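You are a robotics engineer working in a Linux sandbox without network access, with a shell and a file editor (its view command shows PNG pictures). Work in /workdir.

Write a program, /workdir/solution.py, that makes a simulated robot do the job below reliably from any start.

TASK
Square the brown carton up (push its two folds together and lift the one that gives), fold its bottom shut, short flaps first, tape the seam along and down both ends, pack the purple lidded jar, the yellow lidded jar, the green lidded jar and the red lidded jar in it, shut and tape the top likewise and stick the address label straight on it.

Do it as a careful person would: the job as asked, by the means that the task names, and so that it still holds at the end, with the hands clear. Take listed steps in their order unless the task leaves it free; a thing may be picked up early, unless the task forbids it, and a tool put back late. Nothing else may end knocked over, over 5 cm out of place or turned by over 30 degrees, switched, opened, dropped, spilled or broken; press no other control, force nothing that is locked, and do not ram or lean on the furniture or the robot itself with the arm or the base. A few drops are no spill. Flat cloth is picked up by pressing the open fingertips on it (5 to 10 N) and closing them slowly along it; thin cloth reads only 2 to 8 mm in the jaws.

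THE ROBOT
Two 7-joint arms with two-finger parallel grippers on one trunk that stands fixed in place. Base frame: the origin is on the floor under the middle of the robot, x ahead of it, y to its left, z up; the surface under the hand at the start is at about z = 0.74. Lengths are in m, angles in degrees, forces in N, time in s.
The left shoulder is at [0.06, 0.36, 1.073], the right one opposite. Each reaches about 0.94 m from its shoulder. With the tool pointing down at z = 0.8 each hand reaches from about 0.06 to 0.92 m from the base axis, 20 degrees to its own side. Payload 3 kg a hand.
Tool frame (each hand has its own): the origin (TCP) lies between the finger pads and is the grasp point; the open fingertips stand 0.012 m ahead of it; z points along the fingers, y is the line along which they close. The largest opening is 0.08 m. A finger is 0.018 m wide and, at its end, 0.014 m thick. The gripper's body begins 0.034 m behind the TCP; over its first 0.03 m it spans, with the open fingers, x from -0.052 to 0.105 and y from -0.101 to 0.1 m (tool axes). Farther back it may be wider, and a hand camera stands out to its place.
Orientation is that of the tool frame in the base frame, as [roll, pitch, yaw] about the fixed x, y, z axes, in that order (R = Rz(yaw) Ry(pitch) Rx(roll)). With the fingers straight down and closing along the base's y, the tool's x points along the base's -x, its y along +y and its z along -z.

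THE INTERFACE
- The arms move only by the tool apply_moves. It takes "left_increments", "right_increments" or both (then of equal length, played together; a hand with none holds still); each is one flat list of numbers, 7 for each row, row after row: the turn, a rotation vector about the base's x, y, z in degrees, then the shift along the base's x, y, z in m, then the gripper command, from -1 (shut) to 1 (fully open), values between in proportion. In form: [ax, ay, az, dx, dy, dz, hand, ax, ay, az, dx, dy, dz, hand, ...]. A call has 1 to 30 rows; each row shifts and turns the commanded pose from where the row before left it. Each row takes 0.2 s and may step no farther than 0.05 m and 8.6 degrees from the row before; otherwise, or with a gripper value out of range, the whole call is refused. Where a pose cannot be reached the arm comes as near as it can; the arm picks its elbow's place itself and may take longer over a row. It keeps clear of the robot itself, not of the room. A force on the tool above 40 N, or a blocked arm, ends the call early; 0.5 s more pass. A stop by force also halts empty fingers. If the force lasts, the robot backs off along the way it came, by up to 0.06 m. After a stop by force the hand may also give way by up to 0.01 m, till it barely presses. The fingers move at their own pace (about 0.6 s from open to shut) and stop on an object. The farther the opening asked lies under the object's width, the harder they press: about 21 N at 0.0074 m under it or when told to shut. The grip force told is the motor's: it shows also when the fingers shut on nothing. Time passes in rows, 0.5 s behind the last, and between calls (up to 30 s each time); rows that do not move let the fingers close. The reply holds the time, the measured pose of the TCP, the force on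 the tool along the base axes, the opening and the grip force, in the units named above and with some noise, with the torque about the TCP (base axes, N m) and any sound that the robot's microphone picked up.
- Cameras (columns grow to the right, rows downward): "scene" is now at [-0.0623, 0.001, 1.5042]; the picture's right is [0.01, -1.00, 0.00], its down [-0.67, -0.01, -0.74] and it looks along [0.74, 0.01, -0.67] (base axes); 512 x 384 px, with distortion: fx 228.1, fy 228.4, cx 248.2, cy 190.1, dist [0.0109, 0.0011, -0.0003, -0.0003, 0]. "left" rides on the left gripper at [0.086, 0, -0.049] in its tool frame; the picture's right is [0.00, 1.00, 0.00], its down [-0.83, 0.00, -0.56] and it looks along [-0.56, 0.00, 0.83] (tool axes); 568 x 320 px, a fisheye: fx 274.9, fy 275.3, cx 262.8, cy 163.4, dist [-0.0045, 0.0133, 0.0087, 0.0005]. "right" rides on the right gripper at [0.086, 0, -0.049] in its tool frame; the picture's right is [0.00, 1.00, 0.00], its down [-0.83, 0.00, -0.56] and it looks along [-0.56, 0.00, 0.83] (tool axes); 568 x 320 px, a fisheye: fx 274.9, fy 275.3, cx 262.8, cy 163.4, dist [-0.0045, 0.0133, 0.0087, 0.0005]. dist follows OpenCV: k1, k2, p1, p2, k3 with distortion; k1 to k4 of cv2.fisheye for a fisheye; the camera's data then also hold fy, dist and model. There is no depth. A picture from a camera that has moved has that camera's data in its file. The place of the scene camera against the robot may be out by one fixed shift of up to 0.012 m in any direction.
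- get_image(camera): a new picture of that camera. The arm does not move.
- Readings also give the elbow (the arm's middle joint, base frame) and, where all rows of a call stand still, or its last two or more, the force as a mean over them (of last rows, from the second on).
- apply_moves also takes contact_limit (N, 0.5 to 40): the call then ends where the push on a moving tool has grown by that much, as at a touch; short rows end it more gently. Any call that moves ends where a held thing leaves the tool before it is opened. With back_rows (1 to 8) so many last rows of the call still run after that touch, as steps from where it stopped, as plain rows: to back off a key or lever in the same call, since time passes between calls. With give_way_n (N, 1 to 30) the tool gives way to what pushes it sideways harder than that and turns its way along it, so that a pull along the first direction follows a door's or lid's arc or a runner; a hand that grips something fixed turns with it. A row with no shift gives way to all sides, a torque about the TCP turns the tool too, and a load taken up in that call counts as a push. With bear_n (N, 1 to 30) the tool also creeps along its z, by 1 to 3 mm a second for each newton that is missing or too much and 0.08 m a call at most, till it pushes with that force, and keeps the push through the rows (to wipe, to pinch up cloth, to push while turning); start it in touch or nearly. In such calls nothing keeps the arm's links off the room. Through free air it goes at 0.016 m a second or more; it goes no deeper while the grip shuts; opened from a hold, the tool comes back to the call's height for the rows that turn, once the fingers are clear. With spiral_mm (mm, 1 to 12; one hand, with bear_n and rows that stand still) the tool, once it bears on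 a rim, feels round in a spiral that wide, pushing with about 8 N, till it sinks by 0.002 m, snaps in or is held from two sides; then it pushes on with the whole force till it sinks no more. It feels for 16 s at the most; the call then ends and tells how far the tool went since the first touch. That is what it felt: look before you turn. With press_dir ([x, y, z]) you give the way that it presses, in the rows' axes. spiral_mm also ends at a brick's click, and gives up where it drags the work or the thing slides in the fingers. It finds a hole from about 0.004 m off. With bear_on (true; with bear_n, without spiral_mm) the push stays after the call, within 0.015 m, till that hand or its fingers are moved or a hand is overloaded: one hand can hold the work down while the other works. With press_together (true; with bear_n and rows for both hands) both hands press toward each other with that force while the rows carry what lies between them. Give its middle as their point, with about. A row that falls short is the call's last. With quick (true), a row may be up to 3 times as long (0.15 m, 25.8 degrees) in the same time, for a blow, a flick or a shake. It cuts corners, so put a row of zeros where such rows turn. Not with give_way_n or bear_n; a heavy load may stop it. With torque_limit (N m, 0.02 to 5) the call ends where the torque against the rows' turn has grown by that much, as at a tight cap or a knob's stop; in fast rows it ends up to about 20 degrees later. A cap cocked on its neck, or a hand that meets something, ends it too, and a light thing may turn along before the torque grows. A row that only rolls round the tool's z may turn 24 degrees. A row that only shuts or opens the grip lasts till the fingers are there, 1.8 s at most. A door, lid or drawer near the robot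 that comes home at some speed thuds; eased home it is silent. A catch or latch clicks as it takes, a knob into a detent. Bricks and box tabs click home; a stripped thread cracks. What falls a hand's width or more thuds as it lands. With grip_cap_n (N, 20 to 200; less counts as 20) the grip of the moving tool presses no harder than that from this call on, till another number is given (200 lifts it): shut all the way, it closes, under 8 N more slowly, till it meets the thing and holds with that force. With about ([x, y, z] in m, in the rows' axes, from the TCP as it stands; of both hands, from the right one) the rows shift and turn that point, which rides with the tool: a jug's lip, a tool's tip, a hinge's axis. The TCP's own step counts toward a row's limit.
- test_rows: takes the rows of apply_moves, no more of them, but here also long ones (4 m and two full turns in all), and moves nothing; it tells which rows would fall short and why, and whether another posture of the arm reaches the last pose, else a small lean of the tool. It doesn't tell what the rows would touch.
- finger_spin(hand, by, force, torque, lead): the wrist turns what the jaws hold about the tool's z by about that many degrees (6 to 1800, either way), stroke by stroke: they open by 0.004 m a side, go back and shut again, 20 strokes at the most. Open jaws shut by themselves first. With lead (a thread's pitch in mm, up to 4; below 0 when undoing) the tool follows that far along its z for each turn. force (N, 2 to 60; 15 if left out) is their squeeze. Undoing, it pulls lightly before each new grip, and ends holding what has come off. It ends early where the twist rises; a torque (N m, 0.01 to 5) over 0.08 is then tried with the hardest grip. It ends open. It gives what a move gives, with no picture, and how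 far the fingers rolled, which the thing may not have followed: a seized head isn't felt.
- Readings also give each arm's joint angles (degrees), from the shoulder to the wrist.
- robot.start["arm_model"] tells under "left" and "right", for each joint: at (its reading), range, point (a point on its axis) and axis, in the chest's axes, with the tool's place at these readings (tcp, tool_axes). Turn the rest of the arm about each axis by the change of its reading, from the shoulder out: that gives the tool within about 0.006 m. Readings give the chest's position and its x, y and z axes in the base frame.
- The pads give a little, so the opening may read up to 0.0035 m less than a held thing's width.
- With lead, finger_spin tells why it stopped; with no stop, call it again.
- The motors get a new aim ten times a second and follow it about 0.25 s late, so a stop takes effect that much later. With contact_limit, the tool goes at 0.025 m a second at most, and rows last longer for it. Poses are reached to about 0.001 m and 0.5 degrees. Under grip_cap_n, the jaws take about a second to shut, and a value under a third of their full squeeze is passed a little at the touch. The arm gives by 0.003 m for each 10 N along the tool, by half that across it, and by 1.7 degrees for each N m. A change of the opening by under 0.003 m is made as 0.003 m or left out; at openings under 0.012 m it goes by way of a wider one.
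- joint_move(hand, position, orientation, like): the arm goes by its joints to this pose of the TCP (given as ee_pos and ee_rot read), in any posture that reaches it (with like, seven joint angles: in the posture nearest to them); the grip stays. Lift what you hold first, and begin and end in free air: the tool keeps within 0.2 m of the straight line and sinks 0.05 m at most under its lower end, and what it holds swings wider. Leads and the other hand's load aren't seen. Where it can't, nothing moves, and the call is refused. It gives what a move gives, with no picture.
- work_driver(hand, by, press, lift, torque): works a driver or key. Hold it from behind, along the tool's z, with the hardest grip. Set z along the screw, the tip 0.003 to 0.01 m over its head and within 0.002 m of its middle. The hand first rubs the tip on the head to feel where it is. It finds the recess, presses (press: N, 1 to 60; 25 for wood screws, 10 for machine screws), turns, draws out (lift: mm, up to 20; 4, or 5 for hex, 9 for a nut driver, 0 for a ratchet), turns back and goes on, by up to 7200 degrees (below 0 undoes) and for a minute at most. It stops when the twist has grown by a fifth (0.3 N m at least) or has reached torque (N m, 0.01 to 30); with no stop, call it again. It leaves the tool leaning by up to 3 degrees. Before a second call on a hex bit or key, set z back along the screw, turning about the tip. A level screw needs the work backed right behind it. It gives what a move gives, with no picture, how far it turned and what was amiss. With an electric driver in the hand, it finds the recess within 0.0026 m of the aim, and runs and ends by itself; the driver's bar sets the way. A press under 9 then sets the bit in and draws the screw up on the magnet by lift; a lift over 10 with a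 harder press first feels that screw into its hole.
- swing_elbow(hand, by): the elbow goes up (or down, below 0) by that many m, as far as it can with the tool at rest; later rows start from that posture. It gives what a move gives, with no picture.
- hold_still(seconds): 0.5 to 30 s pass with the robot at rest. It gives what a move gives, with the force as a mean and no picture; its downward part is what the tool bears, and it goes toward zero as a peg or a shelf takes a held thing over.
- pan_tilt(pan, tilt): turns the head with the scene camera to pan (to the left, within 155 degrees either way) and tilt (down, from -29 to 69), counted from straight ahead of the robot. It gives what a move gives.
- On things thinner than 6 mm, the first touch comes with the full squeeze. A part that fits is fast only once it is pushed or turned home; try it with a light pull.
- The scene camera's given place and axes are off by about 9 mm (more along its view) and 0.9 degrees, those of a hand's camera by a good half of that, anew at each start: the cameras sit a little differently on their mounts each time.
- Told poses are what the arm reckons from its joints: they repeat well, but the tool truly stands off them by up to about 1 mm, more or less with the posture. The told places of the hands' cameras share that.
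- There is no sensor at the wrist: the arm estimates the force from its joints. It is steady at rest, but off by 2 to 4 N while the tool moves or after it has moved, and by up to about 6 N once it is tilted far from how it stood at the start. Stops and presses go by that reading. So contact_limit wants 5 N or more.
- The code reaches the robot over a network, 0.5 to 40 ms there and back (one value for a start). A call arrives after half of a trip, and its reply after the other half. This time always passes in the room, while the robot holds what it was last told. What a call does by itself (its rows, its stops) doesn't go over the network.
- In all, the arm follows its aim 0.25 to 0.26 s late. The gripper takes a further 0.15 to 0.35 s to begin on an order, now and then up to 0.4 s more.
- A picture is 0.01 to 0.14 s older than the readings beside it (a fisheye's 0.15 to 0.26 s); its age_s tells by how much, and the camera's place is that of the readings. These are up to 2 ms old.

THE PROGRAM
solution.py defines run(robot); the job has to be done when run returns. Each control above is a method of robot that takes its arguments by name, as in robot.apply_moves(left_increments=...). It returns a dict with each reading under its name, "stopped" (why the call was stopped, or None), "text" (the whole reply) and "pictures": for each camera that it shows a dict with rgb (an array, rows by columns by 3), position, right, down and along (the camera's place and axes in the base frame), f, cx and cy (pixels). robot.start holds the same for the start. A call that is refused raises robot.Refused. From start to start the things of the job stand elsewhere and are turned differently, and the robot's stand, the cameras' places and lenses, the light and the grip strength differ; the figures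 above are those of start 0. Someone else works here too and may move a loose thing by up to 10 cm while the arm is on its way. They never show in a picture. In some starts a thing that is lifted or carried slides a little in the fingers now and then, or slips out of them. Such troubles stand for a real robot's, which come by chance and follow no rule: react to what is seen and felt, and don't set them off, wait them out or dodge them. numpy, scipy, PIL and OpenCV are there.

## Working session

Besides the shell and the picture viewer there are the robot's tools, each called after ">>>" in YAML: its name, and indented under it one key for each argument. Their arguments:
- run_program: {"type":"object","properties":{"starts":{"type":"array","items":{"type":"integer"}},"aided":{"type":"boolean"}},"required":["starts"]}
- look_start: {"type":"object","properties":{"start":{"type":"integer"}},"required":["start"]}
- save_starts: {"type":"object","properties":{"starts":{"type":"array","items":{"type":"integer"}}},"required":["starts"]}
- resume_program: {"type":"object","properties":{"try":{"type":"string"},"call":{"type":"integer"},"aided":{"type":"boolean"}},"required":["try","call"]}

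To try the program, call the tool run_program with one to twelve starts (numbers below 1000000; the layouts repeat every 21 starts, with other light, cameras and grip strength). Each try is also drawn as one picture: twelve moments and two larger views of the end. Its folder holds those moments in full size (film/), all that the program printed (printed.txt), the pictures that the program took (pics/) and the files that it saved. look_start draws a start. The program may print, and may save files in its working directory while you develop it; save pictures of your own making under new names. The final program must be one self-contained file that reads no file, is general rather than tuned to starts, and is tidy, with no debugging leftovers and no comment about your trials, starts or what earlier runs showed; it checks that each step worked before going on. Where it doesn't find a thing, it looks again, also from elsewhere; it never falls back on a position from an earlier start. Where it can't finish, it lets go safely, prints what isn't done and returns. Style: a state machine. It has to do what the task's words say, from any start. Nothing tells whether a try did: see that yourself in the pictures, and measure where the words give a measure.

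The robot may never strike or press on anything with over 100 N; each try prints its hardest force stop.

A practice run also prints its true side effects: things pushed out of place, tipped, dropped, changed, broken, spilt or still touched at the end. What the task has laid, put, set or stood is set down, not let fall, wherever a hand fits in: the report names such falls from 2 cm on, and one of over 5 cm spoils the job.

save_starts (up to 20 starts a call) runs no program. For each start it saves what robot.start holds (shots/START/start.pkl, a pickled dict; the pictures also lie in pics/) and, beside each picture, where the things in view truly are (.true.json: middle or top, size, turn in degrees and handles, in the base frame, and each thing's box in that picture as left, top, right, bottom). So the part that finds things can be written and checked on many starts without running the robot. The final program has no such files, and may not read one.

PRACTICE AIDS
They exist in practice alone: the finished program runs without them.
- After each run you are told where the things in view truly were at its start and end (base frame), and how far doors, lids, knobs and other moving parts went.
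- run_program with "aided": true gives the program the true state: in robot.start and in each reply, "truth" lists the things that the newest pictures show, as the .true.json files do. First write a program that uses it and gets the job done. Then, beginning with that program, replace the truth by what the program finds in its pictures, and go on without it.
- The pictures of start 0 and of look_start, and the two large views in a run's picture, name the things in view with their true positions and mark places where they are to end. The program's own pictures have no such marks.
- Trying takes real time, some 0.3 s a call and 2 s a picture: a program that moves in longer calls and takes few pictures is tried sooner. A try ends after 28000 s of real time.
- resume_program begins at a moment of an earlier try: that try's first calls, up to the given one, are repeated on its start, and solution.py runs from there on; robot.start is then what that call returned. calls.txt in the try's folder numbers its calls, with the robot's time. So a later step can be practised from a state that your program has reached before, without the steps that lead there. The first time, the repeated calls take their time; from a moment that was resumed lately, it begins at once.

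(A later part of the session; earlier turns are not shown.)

```bash
cd /workdir; cat src/a_base.py
```

```text
"""Erects a flat carton, tapes its bottom, packs four jars, tapes its top and labels it."""
import collections
import contextlib
import functools
import itertools
import math

import cv2
import numpy as np
from scipy.optimize import least_squares
from scipy.spatial.transform import Rotation

# ---------------------------------------------------------------- geometry

X, Y, Z = np.eye(3)
HANDS = ("left", "right")
SIDE = {"left": 1, "right": -1}
OPEN, SHUT = 1.0, -1.0

TABLE = 0.74            # height of the table top
TIP = 0.012             # the fingertips stand this far ahead of the TCP
FINGER_HALF = 0.009     # half the width of a finger
FINGER_THICK = 0.014
WRIST = 0.207           # from the TCP to the wrist
UPRIGHT_REACH = 0.788   # from the shoulder, with the fingers straight down
SHOULDER = {h: np.array([0.06, SIDE[h] * 0.36, 1.073]) for h in HANDS}


def vec(*values):
    return np.array(values, float)


def unit(v):
    return np.asarray(v, float) / np.linalg.norm(v)


def sind(angle):
    return math.sin(math.radians(angle))


def cosd(angle):
    return math.cos(math.radians(angle))


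def rot(axis, angle):
    return Rotation.from_rotvec(unit(axis) * math.radians(angle)).as_matrix()


def heading(angle):
    return vec(cosd(angle), sind(angle), 0)


def level(point, z):
    return vec(point[0], point[1], z)


def frame(z, x):
    """Tool orientation with the fingers along z and the camera toward x."""
    z = unit(z)
    x = unit(x - z * np.dot(x, z))
    return np.column_stack([x, np.cross(z, x), z])


def leaning(outward, lean):
    """Fingers down, with the hand leaning to the side that its camera is on."""
    return frame(-Z * cosd(lean) - outward * sind(lean), outward)


def between(a, b, share):
    return (1 - share) * np.asarray(a, float) + share * np.asarray(b, float)


def of(hand, value):
    """A hand's value out of a pair for left and right, or the one value that both share."""
    return value if np.isscalar(value) else value[HANDS.index(hand)]


def opening(gap):
    """The gripper command for a gap between the fingers."""
    return gap / 0.04 - 1


DOWN = frame(-Z, -X)


class Setback(Exception):
    """A step did not have its effect."""


# ---------------------------------------------------------------- arms


class Arms:
    """Moves the hands through waypoints (position, orientation, grip); None keeps a value."""

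    def __init__(self, robot):
        self.robot = robot
        self.reading = dict(robot.start)
        self.aim = {h: self.pose(h) for h in HANDS}
        self.grip = {h: float(np.clip(opening(self.gap(h)), SHUT, OPEN)) for h in HANDS}
        self.sounds = []

    def pose(self, hand):
        turn = Rotation.from_euler("xyz", self.reading[hand + "_ee_rot"], degrees=True)
        return vec(*self.reading[hand + "_ee_pos"]), turn.as_matrix()

    def force(self, hand):
        return vec(*self.reading[hand + "_wrist_force"])

    def torque(self, hand):
        return vec(*self.reading[hand + "_wrist_torque"])

    def gap(self, hand):
        return self.reading[hand + "_finger_gap"]

    def holds(self, hand, width):
        return self.grip[hand] == SHUT and -min(0.005, width / 2) < self.gap(hand) - width < 0.012

    def call(self, control, **arguments):
        try:
            reply = getattr(self.robot, control)(**arguments)
        except self.robot.Refused as refusal:
            raise Setback(str(refusal)) from refusal
        self.reading.update(reply)
        self.sounds += [line for line in reply["text"].splitlines() if line.startswith("heard")]
        return reply

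    def heard(self, sound):
        return any(sound in line for line in self.sounds)

    def wait(self, seconds):
        self.call("hold_still", seconds=seconds)

    def go(self, left=None, right=None, step=0.04, turn=7.0, **options):
        """Returns True if the hands got through, False if a contact stopped them."""
        paths = {h: [w] if isinstance(w, tuple) else w for h, w in zip(HANDS, (left, right)) if w}
        rows, ends = self._rows(paths, step, turn)
        count = len(next(iter(rows.values())))
        for first in range(0, count, 30):
            part = {h + "_increments": np.ravel(rows[h][first:first + 30]).tolist() for h in rows}
            reply = self.call("apply_moves", **part, **options)
            short = [h for h in rows for line in reply["text"].splitlines()
                     if line.startswith(h) and "reach" in line]
            for h in rows:
                self.grip[h] = rows[h][min(first + 30, count) - 1][6]
            if reply["stopped"] or short:
                for h in rows:
                    self.aim[h] = self.pose(h)
                if reply["stopped"] and "contact_limit" in options:
                    return False
                raise Setback(reply["stopped"] or f"the {short[0]} hand fell short of its aim")
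        for h in rows:
            self.aim[h] = ends[h][:2]
        return True

    def _rows(self, paths, step, turn):
        rows = {h: [] for h in paths}
        now = {h: (*self.aim[h], self.grip[h]) for h in paths}
        for i in range(max(map(len, paths.values()))):
            legs, count = {}, 1
            for h, path in paths.items():
                given = (path[i] if i < len(path) else ()) + (None,) * 3
                goal = tuple(old if new is None else new for old, new in zip(now[h], given))
                shift = goal[0] - now[h][0]
                spin = Rotation.from_matrix(goal[1] @ now[h][1].T).as_rotvec(degrees=True)
                count = max(count, math.ceil(np.linalg.norm(shift) / step - 1e-6),
                            math.ceil(np.linalg.norm(spin) / turn - 1e-6))
                legs[h], now[h] = (spin, shift), goal
            for h, (spin, shift) in legs.items():
                rows[h] += [[*(spin / count), *(shift / count), float(now[h][2])]] * count
        return rows, now

    def move(self, hand, path, **options):
        return self.go(**{hand: path}, **options)

    def both(self, path_of, **options):
        return self.go(**{h: path_of(h) for h in HANDS}, **options)

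    def shifted(self, hand, by):
        return (self.aim[hand][0] + by,)

    def bear_down(self, hand, path, force, **options):
        """Follows the path at whatever height keeps up the push."""
        self.move(hand, path, bear_n=force, press_dir=[0, 0, -1], **options)
        position, tool = self.aim[hand]
        self.aim[hand] = (level(position, self.pose(hand)[0][2]), tool)

    def realign(self, hand):
        """A free hand rests on its aim; where the reckoned aim has drifted off, the reading replaces it."""
        position, tool = self.pose(hand)[0], self.aim[hand][1]
        if np.linalg.norm(position - self.aim[hand][0]) > 0.002:
            self.aim[hand] = (position, tool)

    def set_grip(self, hand, grip):
        self.move(hand, [(None, None, grip)] * 4)

    def swing(self, hand, position, orientation, like):
        """Goes by the joints, into the posture nearest to `like`."""
        angles = Rotation.from_matrix(orientation).as_euler("xyz", degrees=True)
        reply = self.call("joint_move", hand=hand, position=position.tolist(),
                          orientation=angles.tolist(), like=list(like))
        self.aim[hand] = self.pose(hand) if reply["stopped"] else (position, orientation)
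        if reply["stopped"]:
            raise Setback(reply["stopped"])


# ---------------------------------------------------------------- the things

CARD = 0.0036           # thickness of the board
HALF_LENGTH = 0.0968    # from the carton's middle to a short flap's hinge
HALF_WIDTH = 0.0718     # from the carton's middle to a long flap's hinge
WALL = 0.101
FLAP = 0.07
FLAPS = ("left", "right", "near", "far")
SPLAYED, FOLDED = -40, 25     # flaps that rest beyond these angles count as bent out or in
LONG_FLAP = {"left": "left", "right": "right"}      # the flaps that each hand works
SHORT_FLAP = {"left": "near", "right": "far"}


class Flat:
    """The carton on its side; the middle of its lowest long wall is at `middle`."""

    def __init__(self, middle, yaw, angle=2.0):
        self.middle, self.yaw, self.angle = level(middle, 0), yaw, angle
        self.turn = rot(Z, yaw)

    def at(self, x, y, z):
        """x runs along the tube from the bottom flaps to the top flaps, y toward the left fold."""
        return self.middle + self.turn @ vec(x, y, z)


class Carton:
    """The standing carton: u runs along its seam, away from the robot, and v to the left of it."""

    def __init__(self, middle, yaw, upright, skew=0.0, flaps=None, shut=False):
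        self.yaw, self.upright, self.skew, self.shut = yaw, upright, skew, shut
        self.lid = level(middle, TABLE + WALL + CARD + (0 if upright else 0.0687))
        self.u, self.v = heading(yaw), heading(yaw + 90)
        self.flaps = flaps or dict.fromkeys(FLAPS, 0.0)

    def at(self, u, v, z):
        """A point measured from the middle of the shut upper face."""
        return self.lid + u * self.u + v * self.v + z * Z

    def locate(self, point):
        return (point - self.lid) @ self.u, (point - self.lid) @ self.v

    def contains(self, point):
        return all(np.abs(self.locate(point)) < (HALF_LENGTH, HALF_WIDTH))

    def hinge(self, flap):
        """The middle of an upper flap's hinge, and the way outward from its wall."""
        outward = {"left": self.v, "right": -self.v, "far": self.u, "near": -self.u}[flap]
        if flap in ("left", "right"):
            return self.lid + HALF_WIDTH * outward - CARD / 2 * Z, outward
        return self.lid + HALF_LENGTH * outward - 1.5 * CARD * Z, outward

    def on_flap(self, flap, angle, radius, face, lean, clear=0.0):
        """Fingertip on the outer (+1) or inner (-1) face of a flap; angles count inward from upright."""
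        hinge, outward = self.hinge(flap)
        along = cosd(angle) * Z - sind(angle) * outward
        normal = cosd(angle) * outward + sind(angle) * Z
        tool = leaning(outward, lean)
        return hinge + radius * along + face * (0.011 + clear) * normal - 0.003 * tool[:, 2], tool

    def at_rim(self, flap, angle, lap, lean):
        """The finger's side against the free edge of a splayed flap, its tip `lap` below that edge."""
        hinge, outward = self.hinge(flap)
        tool = leaning(outward, lean)
        rim = hinge + FLAP * (cosd(angle) * Z - sind(angle) * outward)
        return rim + (FINGER_HALF + 0.0015) * tool[:, 0] + (lap - TIP) * tool[:, 2], tool


class Gun:
    """The tape gun, placed by its handle's middle; x runs to its nose, and z is up while it lies on its plate."""

    def __init__(self, handle, yaw, pitch=0.0, roll=0.0):
        self.handle, self.pitch, self.roll = handle, pitch, roll
        self.yaw = (yaw + 145) % 360 - 145      # counted the way round that the wrist can follow
        self.turn = rot(Z, yaw) @ rot(Y, pitch) @ rot(X, roll)
        self.quarters = (round(roll / 90) + 1) % 4 - 1      # 0: on its plate, 2: on its roll, else on edge

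    def at(self, point):
        return self.handle + self.turn @ point

    def near(self, other, distance, angle):
        return (np.linalg.norm(self.at(GUN_HOLD) - other.at(GUN_HOLD)) < distance
                and abs(self.yaw - other.yaw) < angle)


GUN_HOLD = vec(0.043, 0, -0.003)       # points of the tape gun
GUN_WAIST = vec(0.012, 0, 0)
GUN_TAIL = vec(-0.043, 0, 0)
GUN_ROLL = vec(0.1265, 0.028, 0)
GUN_ROLLER = vec(0.232, -0.033, 0)
GUN_NOSE = vec(0.2445, -0.033, -0.029)
GUN_PLATE = vec(*[(x, y, -0.028) for x, y in ((0.054, 0.039), (0.159, 0.039), (0.239, -0.032), (0.234, -0.041),
                                              (0.157, -0.027), (0.054, -0.017), (0.054, 0.039))])
ROLL_RADIUS, ROLLER_RADIUS = 0.054, 0.0125
HANDLE = vec(0.12, 0.022, 0.034)
GUN_WEIGHT = 3.7
LID_RADIUS, JAR_HEIGHT = 0.025, 0.064
BOARD_TOP, FEEDER_TOP = TABLE + 0.01, TABLE + 0.075
JARS = ("purple", "yellow", "green", "red")
LABEL_LENGTH, LABEL_WIDTH = 0.114, 0.076
```

```bash
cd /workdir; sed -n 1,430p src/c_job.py
```

```text
# ---------------------------------------------------------------- the job

# Where the carton stands, bottom up and upright, to have both ends of its seam in reach of the tape gun:
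# its middle's distance from the table's front edge, its y and the seam's heading.
WORK_SPOT = {False: (0.103, -0.064, -6.0), True: (0.09, -0.075, -4.0)}
OVERHEAD = 1.05         # the TCP clears all things at this height
SQUARE = 72.0           # walls that rest at this angle are pushed square by their flaps
GUN_DROOP = 16.0        # the gun sags in the fingers by this angle when it is lifted

ROLLER_PUSH = 7.5
AT_WALL = HALF_LENGTH + CARD / 2 + ROLLER_RADIUS    # where the roller touches an end wall
JAR_PINCH = 0.013       # the fingers take this much of a lid, so that the hand stays above the carton's rim
JAR_PLACES = dict(zip(JARS, ((-0.04, -0.031), (-0.04, 0.031), (0.033, -0.031), (0.033, 0.031))))
JAR_AREA = (vec(0.78, 0.24, 0), 0.25)       # the middle and the reach of the search for jars
RIGHT_ASIDE = (vec(0.55, -0.33, 1.0), DOWN)

LABEL_PINCH = 0.014
LABEL_PLACE = (-0.004, -0.028)

SURVEY = ((0.52, 0.3, 1.03, 0), (0.62, 0.24, 0.93, 70), (0.56, 0.33, 0.88, 0), (0.62, 0.42, 0.93, -70),
          (0.6, 0.2, 1.03, -20))

GUN_VIEWS = ((0.6, -0.42, 1.0, 0), (0.66, -0.45, 1.08, 40), (0.47, -0.4, 1.08, 0), (0.72, -0.26, 1.1, 0),
             (0.76, -0.28, 1.04, 70))
# How far ahead of its resting place and how high the handle's end goes while the gun's nose trails on the table.
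TRAIL = ((0.2, 0.335), (0.08, 0.305), (-0.01, 0.277), (-0.09, 0.22), (-0.12, 0.16), (-0.09, 0.09), (0, 0.03))

LABEL_POSTURE = (-50, 57, 58, 108, -135, 25, 10)
PINCH_POSTURE = (65, 54, -7, 116, -118, 80, 84)
CLASP_POSTURE = {"left": (10, 52, 12, 86, 61, 62, -130), "right": (-11, 33, 21, 121, 90, 43, -148)}
PLAIN_POSTURE = {"left": (-20, 15, 0, 110, 0, 55, -20), "right": (10, 15, 0, 110, 0, 55, 10)}

PATIENCE = {"take_stock": 36, "recover": 12, "seize_gun": 15}     # visits to a state per stage of the job

Load = collections.namedtuple("Load", "name hand width origin")


class Job:
    """The state machine: each state is a method that does one step and names the next state."""

    def __init__(self, robot):
        self.arms = Arms(robot)
        self.eyes = Eyes(self.arms)
        self.state, self.visits = "survey", collections.Counter()
        self.edge = self.flat = self.carton = None
        self.gun = self.gun_home = self.load = self.jar_foot = None
        self.jut = self.hanging = 0.0
        self.gun_astray = self.taped = self.labelled = False
        self.packed = []

    def work(self):
        while self.state != "done":
            try:
                self.state = self.step()
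            except Setback as trouble:
                print(f"Setback in {self.state}: {trouble}")
                self.state = "done" if self.state == "give_up" else "recover"

    def step(self):
        stage = (self.state, self.carton is not None and self.carton.upright, len(self.packed))
        self.visits[stage] += 1
        if self.visits[stage] > PATIENCE.get(self.state, 6):
            return "give_up"
        return getattr(self, self.state)()

    def recover(self):
        """Goes on with what a hand still holds, or else clears the hands and looks at how things stand."""
        arms, load = self.arms, self.load
        arms.wait(1)
        if load is None or not arms.holds(load.hand, load.width):
            self.load = None
            self.withdraw()
            return "take_stock" if self.carton else "size_up" if self.edge else "survey"
        with contextlib.suppress(Setback):
            arms.move(load.hand, arms.shifted(load.hand, 0.12 * Z), step=0.015)
        if load.name in JARS:
            arms.go(left=(vec(0.6, 0.25, 0.98),), step=0.025)
            self.hover("right")
            arms.go(right=RIGHT_ASIDE)
            return "put_jar"
        if load.name == "carton":
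            return "stand_carton"
        if load.name == "stray gun":
            return "bring_gun"
        u, v = self.carton.locate(arms.aim["right"][0])
        if v > -0.2:
            arms.go(right=self.nose_down(self.carton.at(max(u, -0.14), -0.2, 0), 0.19), step=0.025)
        return "return_gun"

    def withdraw(self):
        arms = self.arms
        arms.both(lambda h: [(None, None, min(OPEN, opening(arms.gap(h) + 0.012)))] * 4)
        for hand in HANDS:
            position, tool = arms.aim[hand]
            clear = position - 0.04 * tool[:, 2]
            if position[2] < OVERHEAD - 0.03:
                with contextlib.suppress(Setback):      # a stretched arm rises as far as it can
                    arms.move(hand, [(clear,), (level(clear, OVERHEAD),)], step=0.02)
        for hand in HANDS:
            arms.swing(hand, vec(0.52, SIDE[hand] * 0.3, OVERHEAD), DOWN, PLAIN_POSTURE[hand])

    def give_up(self):
        upright = self.carton is not None and self.carton.upright
        steps = {"squaring the carton up": self.carton is not None,
                 "shutting and taping the bottom": upright or self.taped,
                 **{f"packing the {colour} jar": colour in self.packed for colour in JARS},
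                 "shutting and taping the top": upright and self.taped,
                 "putting the tape gun back": not self.gun_astray,
                 "sticking the label on straight": self.labelled}
        print("Not done: " + "; ".join(step for step, done in steps.items() if not done))
        if self.load:
            hand, (position, tool) = self.load.hand, self.load.origin
            self.arms.move(hand, [(position + 0.15 * Z, tool), (position + 0.02 * Z,)], step=0.02)
            self.set_down(position)
        self.withdraw()
        return "done"

    # ---- holding

    def grasp(self, name, hand, width):
        """Shuts the hand on a thing and lifts it a little, to see that it holds."""
        arms = self.arms
        arms.set_grip(hand, SHUT)
        if not arms.holds(hand, width):
            raise Setback(f"the {name} is not between the fingers")
        self.load = Load(name, hand, width, arms.aim[hand])
        arms.move(hand, arms.shifted(hand, 0.03 * Z), step=0.01)

    def set_down(self, place):
        """Lowers the load till it is there or stands on something, and lets it go."""
        _, hand, width, _ = self.load
        self.arms.move(hand, (place,), step=0.004, contact_limit=12)
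        self.load = None
        self.arms.set_grip(hand, opening(min(0.06, width + 0.026)))

    # ---- looking

    def survey(self):
        """Shows each hand's camera its side of the table from several sides, to learn how it truly sits."""
        arms, views = self.arms, {h: [] for h in HANDS}
        for x, y, z, turn in SURVEY:
            arms.both(lambda h: (vec(x, SIDE[h] * y - 0.03, z), rot(Z, SIDE[h] * turn) @ DOWN, OPEN))
            for view, hand in zip(self.eyes.shoot(*HANDS), HANDS):
                views[hand].append(view)
        if not all(self.eyes.calibrate(hand, views[hand]) for hand in HANDS):
            raise Setback("the pictures of the table do not agree")
        self.edge = self.eyes.table_edge(views["left"] + views["right"])
        self.flat = Flat(vec(self.edge + 0.17, 0.01, 0), 0.0)
        return "size_up"

    def find(self, name, finder, *viewpoints):
        """Looks from one viewpoint after the other, each the poses of one or both hands, till the thing is seen."""
        arms = self.arms
        for poses in viewpoints:
            arms.go(**{h: [(level(arms.aim[h][0], max(position[2], arms.aim[h][0][2])),), (position, tool, OPEN)]
                       for h, (position, tool) in poses.items()})
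            found = finder(self.eyes.shoot(*poses))
            for hand in poses:
                arms.realign(hand)
            if found is not None:
                return found
        raise Setback(f"the {name} is not to be seen")

    def size_up(self):
        """Looks at the lying carton and names the step that is due."""
        guess = self.flat
        self.flat = flat = self.find(
            "flat carton", lambda views: self.eyes.flat(views, guess),
            *({h: (guess.at(-0.04, SIDE[h] * 0.13 - 0.06, z), leaning(heading(SIDE[h] * turn), 0)) for h in HANDS}
              for z, turn in ((0.97, 110), (1.08, 130))))
        off = np.abs(flat.middle - self.at_edge().middle)
        if flat.angle < 14:
            return "square_up" if off.max() < 0.013 and abs(flat.yaw) < 5 else "draw_near"
        return "pinch_flap" if off[0] < 0.025 and off[1] < 0.06 and abs(flat.yaw) < 12 else "draw_near"

    def hover(self, *hands):
        """Raises the hands beside the standing carton, their cameras toward it, and finds it."""
        for _ in range(3):
            guess = self.carton
            self.carton = self.find(
                "carton", lambda views: self.eyes.carton(views, guess),
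                *({h: (guess.at(-0.03, SIDE[h] * aside, z), leaning(SIDE[h] * guess.v, lean)) for h in hands}
                  for aside, z, lean in ((0.09, 0.14, 5), (0.14, 0.22, 0))))
            if np.linalg.norm(self.carton.lid - guess.lid) < 0.03:
                break
        return self.carton

    def take_stock(self):
        """Looks at the standing carton and names the step that is due."""
        carton = self.hover(*HANDS)
        long, short = ([carton.flaps[flap] for flap in pair.values()] for pair in (LONG_FLAP, SHORT_FLAP))
        if self.gun_astray:
            return "seize_gun"
        if self.taped:
            return "fetch_label" if carton.upright else "turn_over"
        if carton.shut:
            return "check_tape"
        if carton.upright and len(self.packed) < len(JARS):
            if max(long + short) > SPLAYED:
                return "splay_long" if max(long) > SPLAYED else "splay_short"
            self.packed = [colour for colour in JARS if self.eyes.in_carton(self.eyes.latest, colour, carton)]
            if len(self.packed) < len(JARS):
                return "take_jar"
        if min(long) > FOLDED:
            return "hold_shut"
        if min(short) > FOLDED:
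            return "fold_long"
        if max(long) > SPLAYED:
            return "splay_long"
        return "raise_short" if min(short) < -FOLDED else "fold_short"

    def expect(self, flaps, angle):
        self.carton.flaps.update(dict.fromkeys(flaps.values(), angle))
        return "take_stock"

    # ---- squaring up

    def at_edge(self, angle=2.0):
        return Flat(vec(self.edge + 0.06, 0, 0), 0.0, angle)

    def on_work_spot(self, upright):
        inset, y, yaw = WORK_SPOT[upright]
        return Carton(vec(self.edge + inset, y, 0), yaw, upright)

    def draw_near(self):
        """Slides the lying carton square to the table's edge, till its bottom flaps overhang it."""
        arms, flat, goal = self.arms, self.flat, self.at_edge(self.flat.angle)
        angle = flat.angle if flat.angle > 45 else 2.0
        spot, top = (-0.01, -0.015 - 0.07 * cosd(angle)), TABLE + 2 * CARD + 0.14 * sind(angle) + TIP
        arms.go(left=(vec(0.6, 0.25, 0.97),),
                right=[(flat.at(*spot, top + 0.1), flat.turn @ DOWN, OPEN), (flat.at(*spot, top + 0.011),)])
        arms.go(right=(flat.at(*spot, top - 0.006),), step=0.005)
        arms.go(right=(goal.at(*spot, top - 0.006), DOWN), step=0.015, turn=3)
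        self.flat = goal
        return "size_up"

    def square_up(self):
        """Pushes the two folds together and lifts the right one, which gives."""
        arms, flat = self.arms, self.flat

        def left_tip(lean, squeeze):
            tool = flat.turn @ rot(X, -lean) @ DOWN
            return flat.at(0, 0.1237 - squeeze, TABLE - 0.0002) - tool @ vec(0, FINGER_THICK, TIP), tool

        def right_tip(angle, squeeze):
            height = TABLE + TIP + 0.0013 + 0.14 * (sind(angle) - 0.035)
            return flat.at(0, -0.109 - 0.14 * cosd(angle) + squeeze, height), flat.turn @ DOWN

        arms.go(left=(flat.at(0, 0.125, 0.8), flat.turn @ DOWN, SHUT),
                right=(flat.at(0, -0.265, 0.8), flat.turn @ DOWN, SHUT))
        for left, right, step in ((0.762, 0.762, 0.02), (0.7545, 0.7545, 0.003), (0.7515, 0.7533, 0.001)):
            arms.go(left=(flat.at(0, 0.12, left),), right=(flat.at(0, -0.26, right),), step=step)
        squeeze = 0.0
        for _ in range(12):
            arms.go(left=left_tip(0, squeeze), right=right_tip(2, squeeze), step=0.004)
            push = (arms.force("left") - arms.force("right")) @ flat.turn[:, 1] / 2
            if push > 26:
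                break
            squeeze += min(0.005, (29 - push) / 4000)
        for angle, lean, share in ((6, 0, 1), (12, 0, 1), (20, 0, 0.8), (30, 12, 0.5), (42, 19, 0.4), (55, 24, 0.35)):
            arms.go(left=left_tip(lean, squeeze * share), right=right_tip(angle, squeeze * share), step=0.005, turn=2)
        arms.wait(3)
        arms.go(right=[right_tip(angle, 0) for angle in (50, 40, 30, 22)], step=0.01)
        arms.go(left=arms.shifted("left", flat.turn @ vec(0, 0.02, 0.01)),
                right=arms.shifted("right", flat.turn @ vec(0, -0.03, 0)))
        flat.angle = 22.0
        return "size_up"

    def pinch_flap(self):
        """Takes the carton by its lowest flap, where that overhangs the table."""
        arms, flat = self.arms, self.flat
        pinch, back = flat.at(-0.1055, -0.015, TABLE + CARD / 2), -flat.turn[:, 0]
        arms.go(left=(vec(0.45, 0.1, 0.95), DOWN, opening(0.016)), right=(flat.at(-0.05, -0.28, 0.95), DOWN))
        arms.swing("left", pinch + 0.06 * back + 0.03 * Z, flat.turn @ frame(X, Y), PINCH_POSTURE)
        arms.go(left=(pinch + 0.04 * back,))
        arms.go(left=(pinch,), step=0.015)
        arms.set_grip("left", SHUT)
        if not arms.holds("left", CARD):
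            raise Setback("the flap is not between the fingers")
        return "crease" if flat.angle < SQUARE else "upend"

    def crease(self):
        """Bends the walls past square and holds them there, so that they stay square."""
        arms, flat = self.arms, self.flat

        def on_wall(angle):
            if angle < 90:
                return (flat.at(-0.02, -0.112 - 0.14 * cosd(angle), 0.754 + max(0.0, 0.14 * sind(angle) - 0.025)),)
            return (flat.at(-0.02, -0.110 - 0.11 * cosd(angle), 0.754 + 0.11 * sind(angle) + (angle - 90) / 20000),)

        arms.go(right=[(flat.at(-0.02, -0.27, 0.92), flat.turn @ DOWN, SHUT), (flat.at(-0.02, -0.26, 0.775),)])
        arms.go(right=[on_wall(angle) for angle in (20, 30, 42, 55, 70, 85, 100, 112, 125, 132)], step=0.015)
        arms.wait(25)
        arms.go(right=[on_wall(angle) for angle in (120, 100, 80, 70)], step=0.03)
        flat.angle = 86.0
        flat.angle = self.find("opened carton", lambda views: self.eyes.flat(views, flat),
                               *({"right": (flat.at(-0.04, y, z), leaning(heading(-110), 0))}
                                 for y, z in ((-0.16, 1.05), (-0.25, 1.0)))).angle
        return "crease" if flat.angle < SQUARE else "upend"

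    def upend(self):
        """Swings the carton up, till it hangs from the flap."""
        arms, flat = self.arms, self.flat
        pinch, tool = arms.aim["left"]
        ahead, across = flat.turn[:, 0], flat.turn[:, 1]
        arms.go(right=(vec(0.55, -0.44, 1.0), DOWN))
        self.grasp("carton", "left", CARD)
        arms.go(left=[(pinch + 0.06 * sind(a) * ahead + (0.04 + 0.226 * sind(a)) * Z, rot(across, a) @ tool)
                      for a in range(0, 91, 15)])
        return "stand_carton"

    def stand_carton(self):
        """Stands the carton, bottom up, on the work spot."""
        carton = self.on_work_spot(upright=False)
        place = carton.at(0.007, -HALF_WIDTH, 0.0572)
        self.arms.go(left=(place + 0.04 * Z, frame(-Z, -carton.u)))
        self.arms.go(left=(place + 0.015 * Z,), step=0.01)
        self.carton = carton
        self.set_down(place)
        return "take_stock"

    # ---- flaps

    def press_flaps(self, flaps, angles, radius, face, lean, grip, step=0.015):
        """Takes both hands' fingertips along with their flaps; a pair gives left's and right's value."""
        self.arms.both(lambda h: [self.carton.on_flap(flaps[h], of(h, a), radius, face, of(h, lean)) + (grip,)
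                                  for a in angles], step=step)

    def over_flaps(self, goal_of, grip):
        """Brings both hands over their goals beside the flaps, well apart on the way, and lowers them."""
        carton = self.carton

        def path(hand):
            position, tool = goal_of(hand)
            above = level(position, carton.lid[2] + 0.11)
            away = level(position - carton.lid, 0)
            wide = above + max(0.0, 0.125 - np.linalg.norm(away)) * unit(away)
            return [(wide, tool, grip), (above,)]

        self.arms.both(path)
        self.arms.both(goal_of, step=0.02)

    def bend_out(self, flaps, lean, last_lean, farthest):
        carton = self.carton
        self.over_flaps(lambda h: carton.on_flap(flaps[h], max(0, carton.flaps[flaps[h]]), 0.055, -1, of(h, lean), 0.005), SHUT)
        for angle, share in ((-20, 0.25), (-45, 0.75), (-70, 1), (-90, 1)):
            self.press_flaps(flaps, (angle + 10, angle), 0.052, -1, between(lean, last_lean, share), SHUT)
        self.press_flaps(flaps, [between((-90, -90), farthest, 0.5), farthest], 0.052, -1, last_lean, SHUT)
        self.arms.wait(8)
        self.press_flaps(flaps, (-90, -70, -45), 0.052, -1, last_lean, SHUT, step=0.02)

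    def splay_long(self):
        """Bends the long flaps outward, out of the way of the short ones and of the hand that packs."""
        upright = self.carton.upright
        self.bend_out(LONG_FLAP, (20, 20), (0, 0), (-118, -118) if upright else (-90, -90))
        return self.expect(LONG_FLAP, -70 if upright else -52)

    def splay_short(self):
        self.bend_out(SHORT_FLAP, (26, 8), (22, 0), (-125, -102))
        return self.expect(SHORT_FLAP, -65)

    def beside(self, flap, lean):
        """Where a finger can come down outside a splayed flap without meeting it."""
        position, tool = self.carton.at_rim(flap, -78, 0.036, lean)
        return position + (0.012 + 0.036 * sind(max(lean, 0))) * self.carton.hinge(flap)[1], tool

    def catch(self, flap, lean, last_lean):
        """The path on which a finger comes from outside against a splayed flap's edge and raises it."""
        return [self.carton.at_rim(flap, angle, lap, between(lean, last_lean, share))
                for angle, lap, share in ((-78, 0.036, 0), (-66, 0.034, 0), (-55, 0.031, 0.15), (-42, 0.027, 0.4),
                                          (-30, 0.023, 0.7), (-15, 0.018, 1))]

    def raise_short(self):
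        lean = (20, -14)
        self.over_flaps(lambda h: self.beside(SHORT_FLAP[h], of(h, lean)), SHUT)
        self.arms.both(lambda h: self.catch(SHORT_FLAP[h], of(h, lean), of(h, (24, 4))), step=0.01)
        self.press_flaps(SHORT_FLAP, (0, 20), 0.052, 1, (27, 7), SHUT, step=0.01)
        self.press_flaps(SHORT_FLAP, (35, 50), 0.052, 1, (34, 10), SHUT, step=0.01)
        self.arms.wait(3)
        self.press_flaps(SHORT_FLAP, (30, 10, -10), 0.055, 1, (28, 6), SHUT)
        return self.expect(SHORT_FLAP, 6)

    def fold_short(self):
        """Open fingers, held square, also push the carton square; the hands lean out to keep the wrists apart."""
        grip = opening(0.06)
        self.over_flaps(lambda h: self.carton.on_flap(SHORT_FLAP[h], min(0, self.carton.flaps[SHORT_FLAP[h]]),
                                                      0.057, 1, of(h, (22, 1)), 0.012), grip)
        for angles, radius, lean in (((10, 20, 33), 0.052, (28, 8)), ((45, 58, 70), 0.05, (37, 13)),
                                     ((82,), 0.048, (39, 15)), ((92, 100), 0.045, (40, 16))):
            self.press_flaps(SHORT_FLAP, angles, radius, 1, lean, grip, step=0.01)
        self.arms.wait(8)
        self.press_flaps(SHORT_FLAP, (75, 50), 0.05, 1, (38, 13), grip, step=0.02)
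        return self.expect(SHORT_FLAP, 55)

    def fold_one(self, hand, most_lean):
        arms, carton, flap = self.arms, self.carton, LONG_FLAP[hand]
        start, tool = self.beside(flap, 14)
        arms.move(hand, (level(start, carton.lid[2] + 0.08), tool, SHUT))
        arms.move(hand, (start,), step=0.02)
        arms.move(hand, self.catch(flap, 14, 14), step=0.01)
        for angle, radius, share in ((0, 0.055, 0.4), (24, 0.05, 0.6), (36, 0.05, 0.72), (50, 0.048, 0.86),
                                     (65, 0.046, 1), (80, 0.045, 1), (90, 0.045, 1)):
            arms.move(hand, carton.on_flap(flap, angle, radius, 1, share * most_lean), step=0.008)

    def fold_long(self):
        """One hand holds both short flaps down while the other folds a long one onto them."""
        arms, carton = self.arms, self.carton
        tool = leaning(-carton.v, 3)
        arms.go(left=(carton.at(0, 0.16, 0.12),), right=(carton.at(0, -0.052, 0.08), tool, OPEN))
        arms.go(right=(carton.at(0, -0.052, 0.001),), step=0.008)
        self.fold_one("left", 38)
        arms.go(right=(carton.at(0, -0.072, 0.07),))
        self.fold_one("right", 34)
        arms.wait(10)
        self.press_flaps(LONG_FLAP, (70, 50), 0.045, 1, 34, SHUT, step=0.02)
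        return self.expect(LONG_FLAP, 45)

    # ---- taping

    def press_down(self, hand, force, most):
        """Lowers a hand that is about to touch till it bears down with that force."""
        arms = self.arms
        rest, depth = arms.force(hand)[2], 0.0
        while depth < most:
            missing = force - (arms.force(hand)[2] - rest)
            if missing < 2:
                return
            stride = min(0.008, missing / 1800)
```

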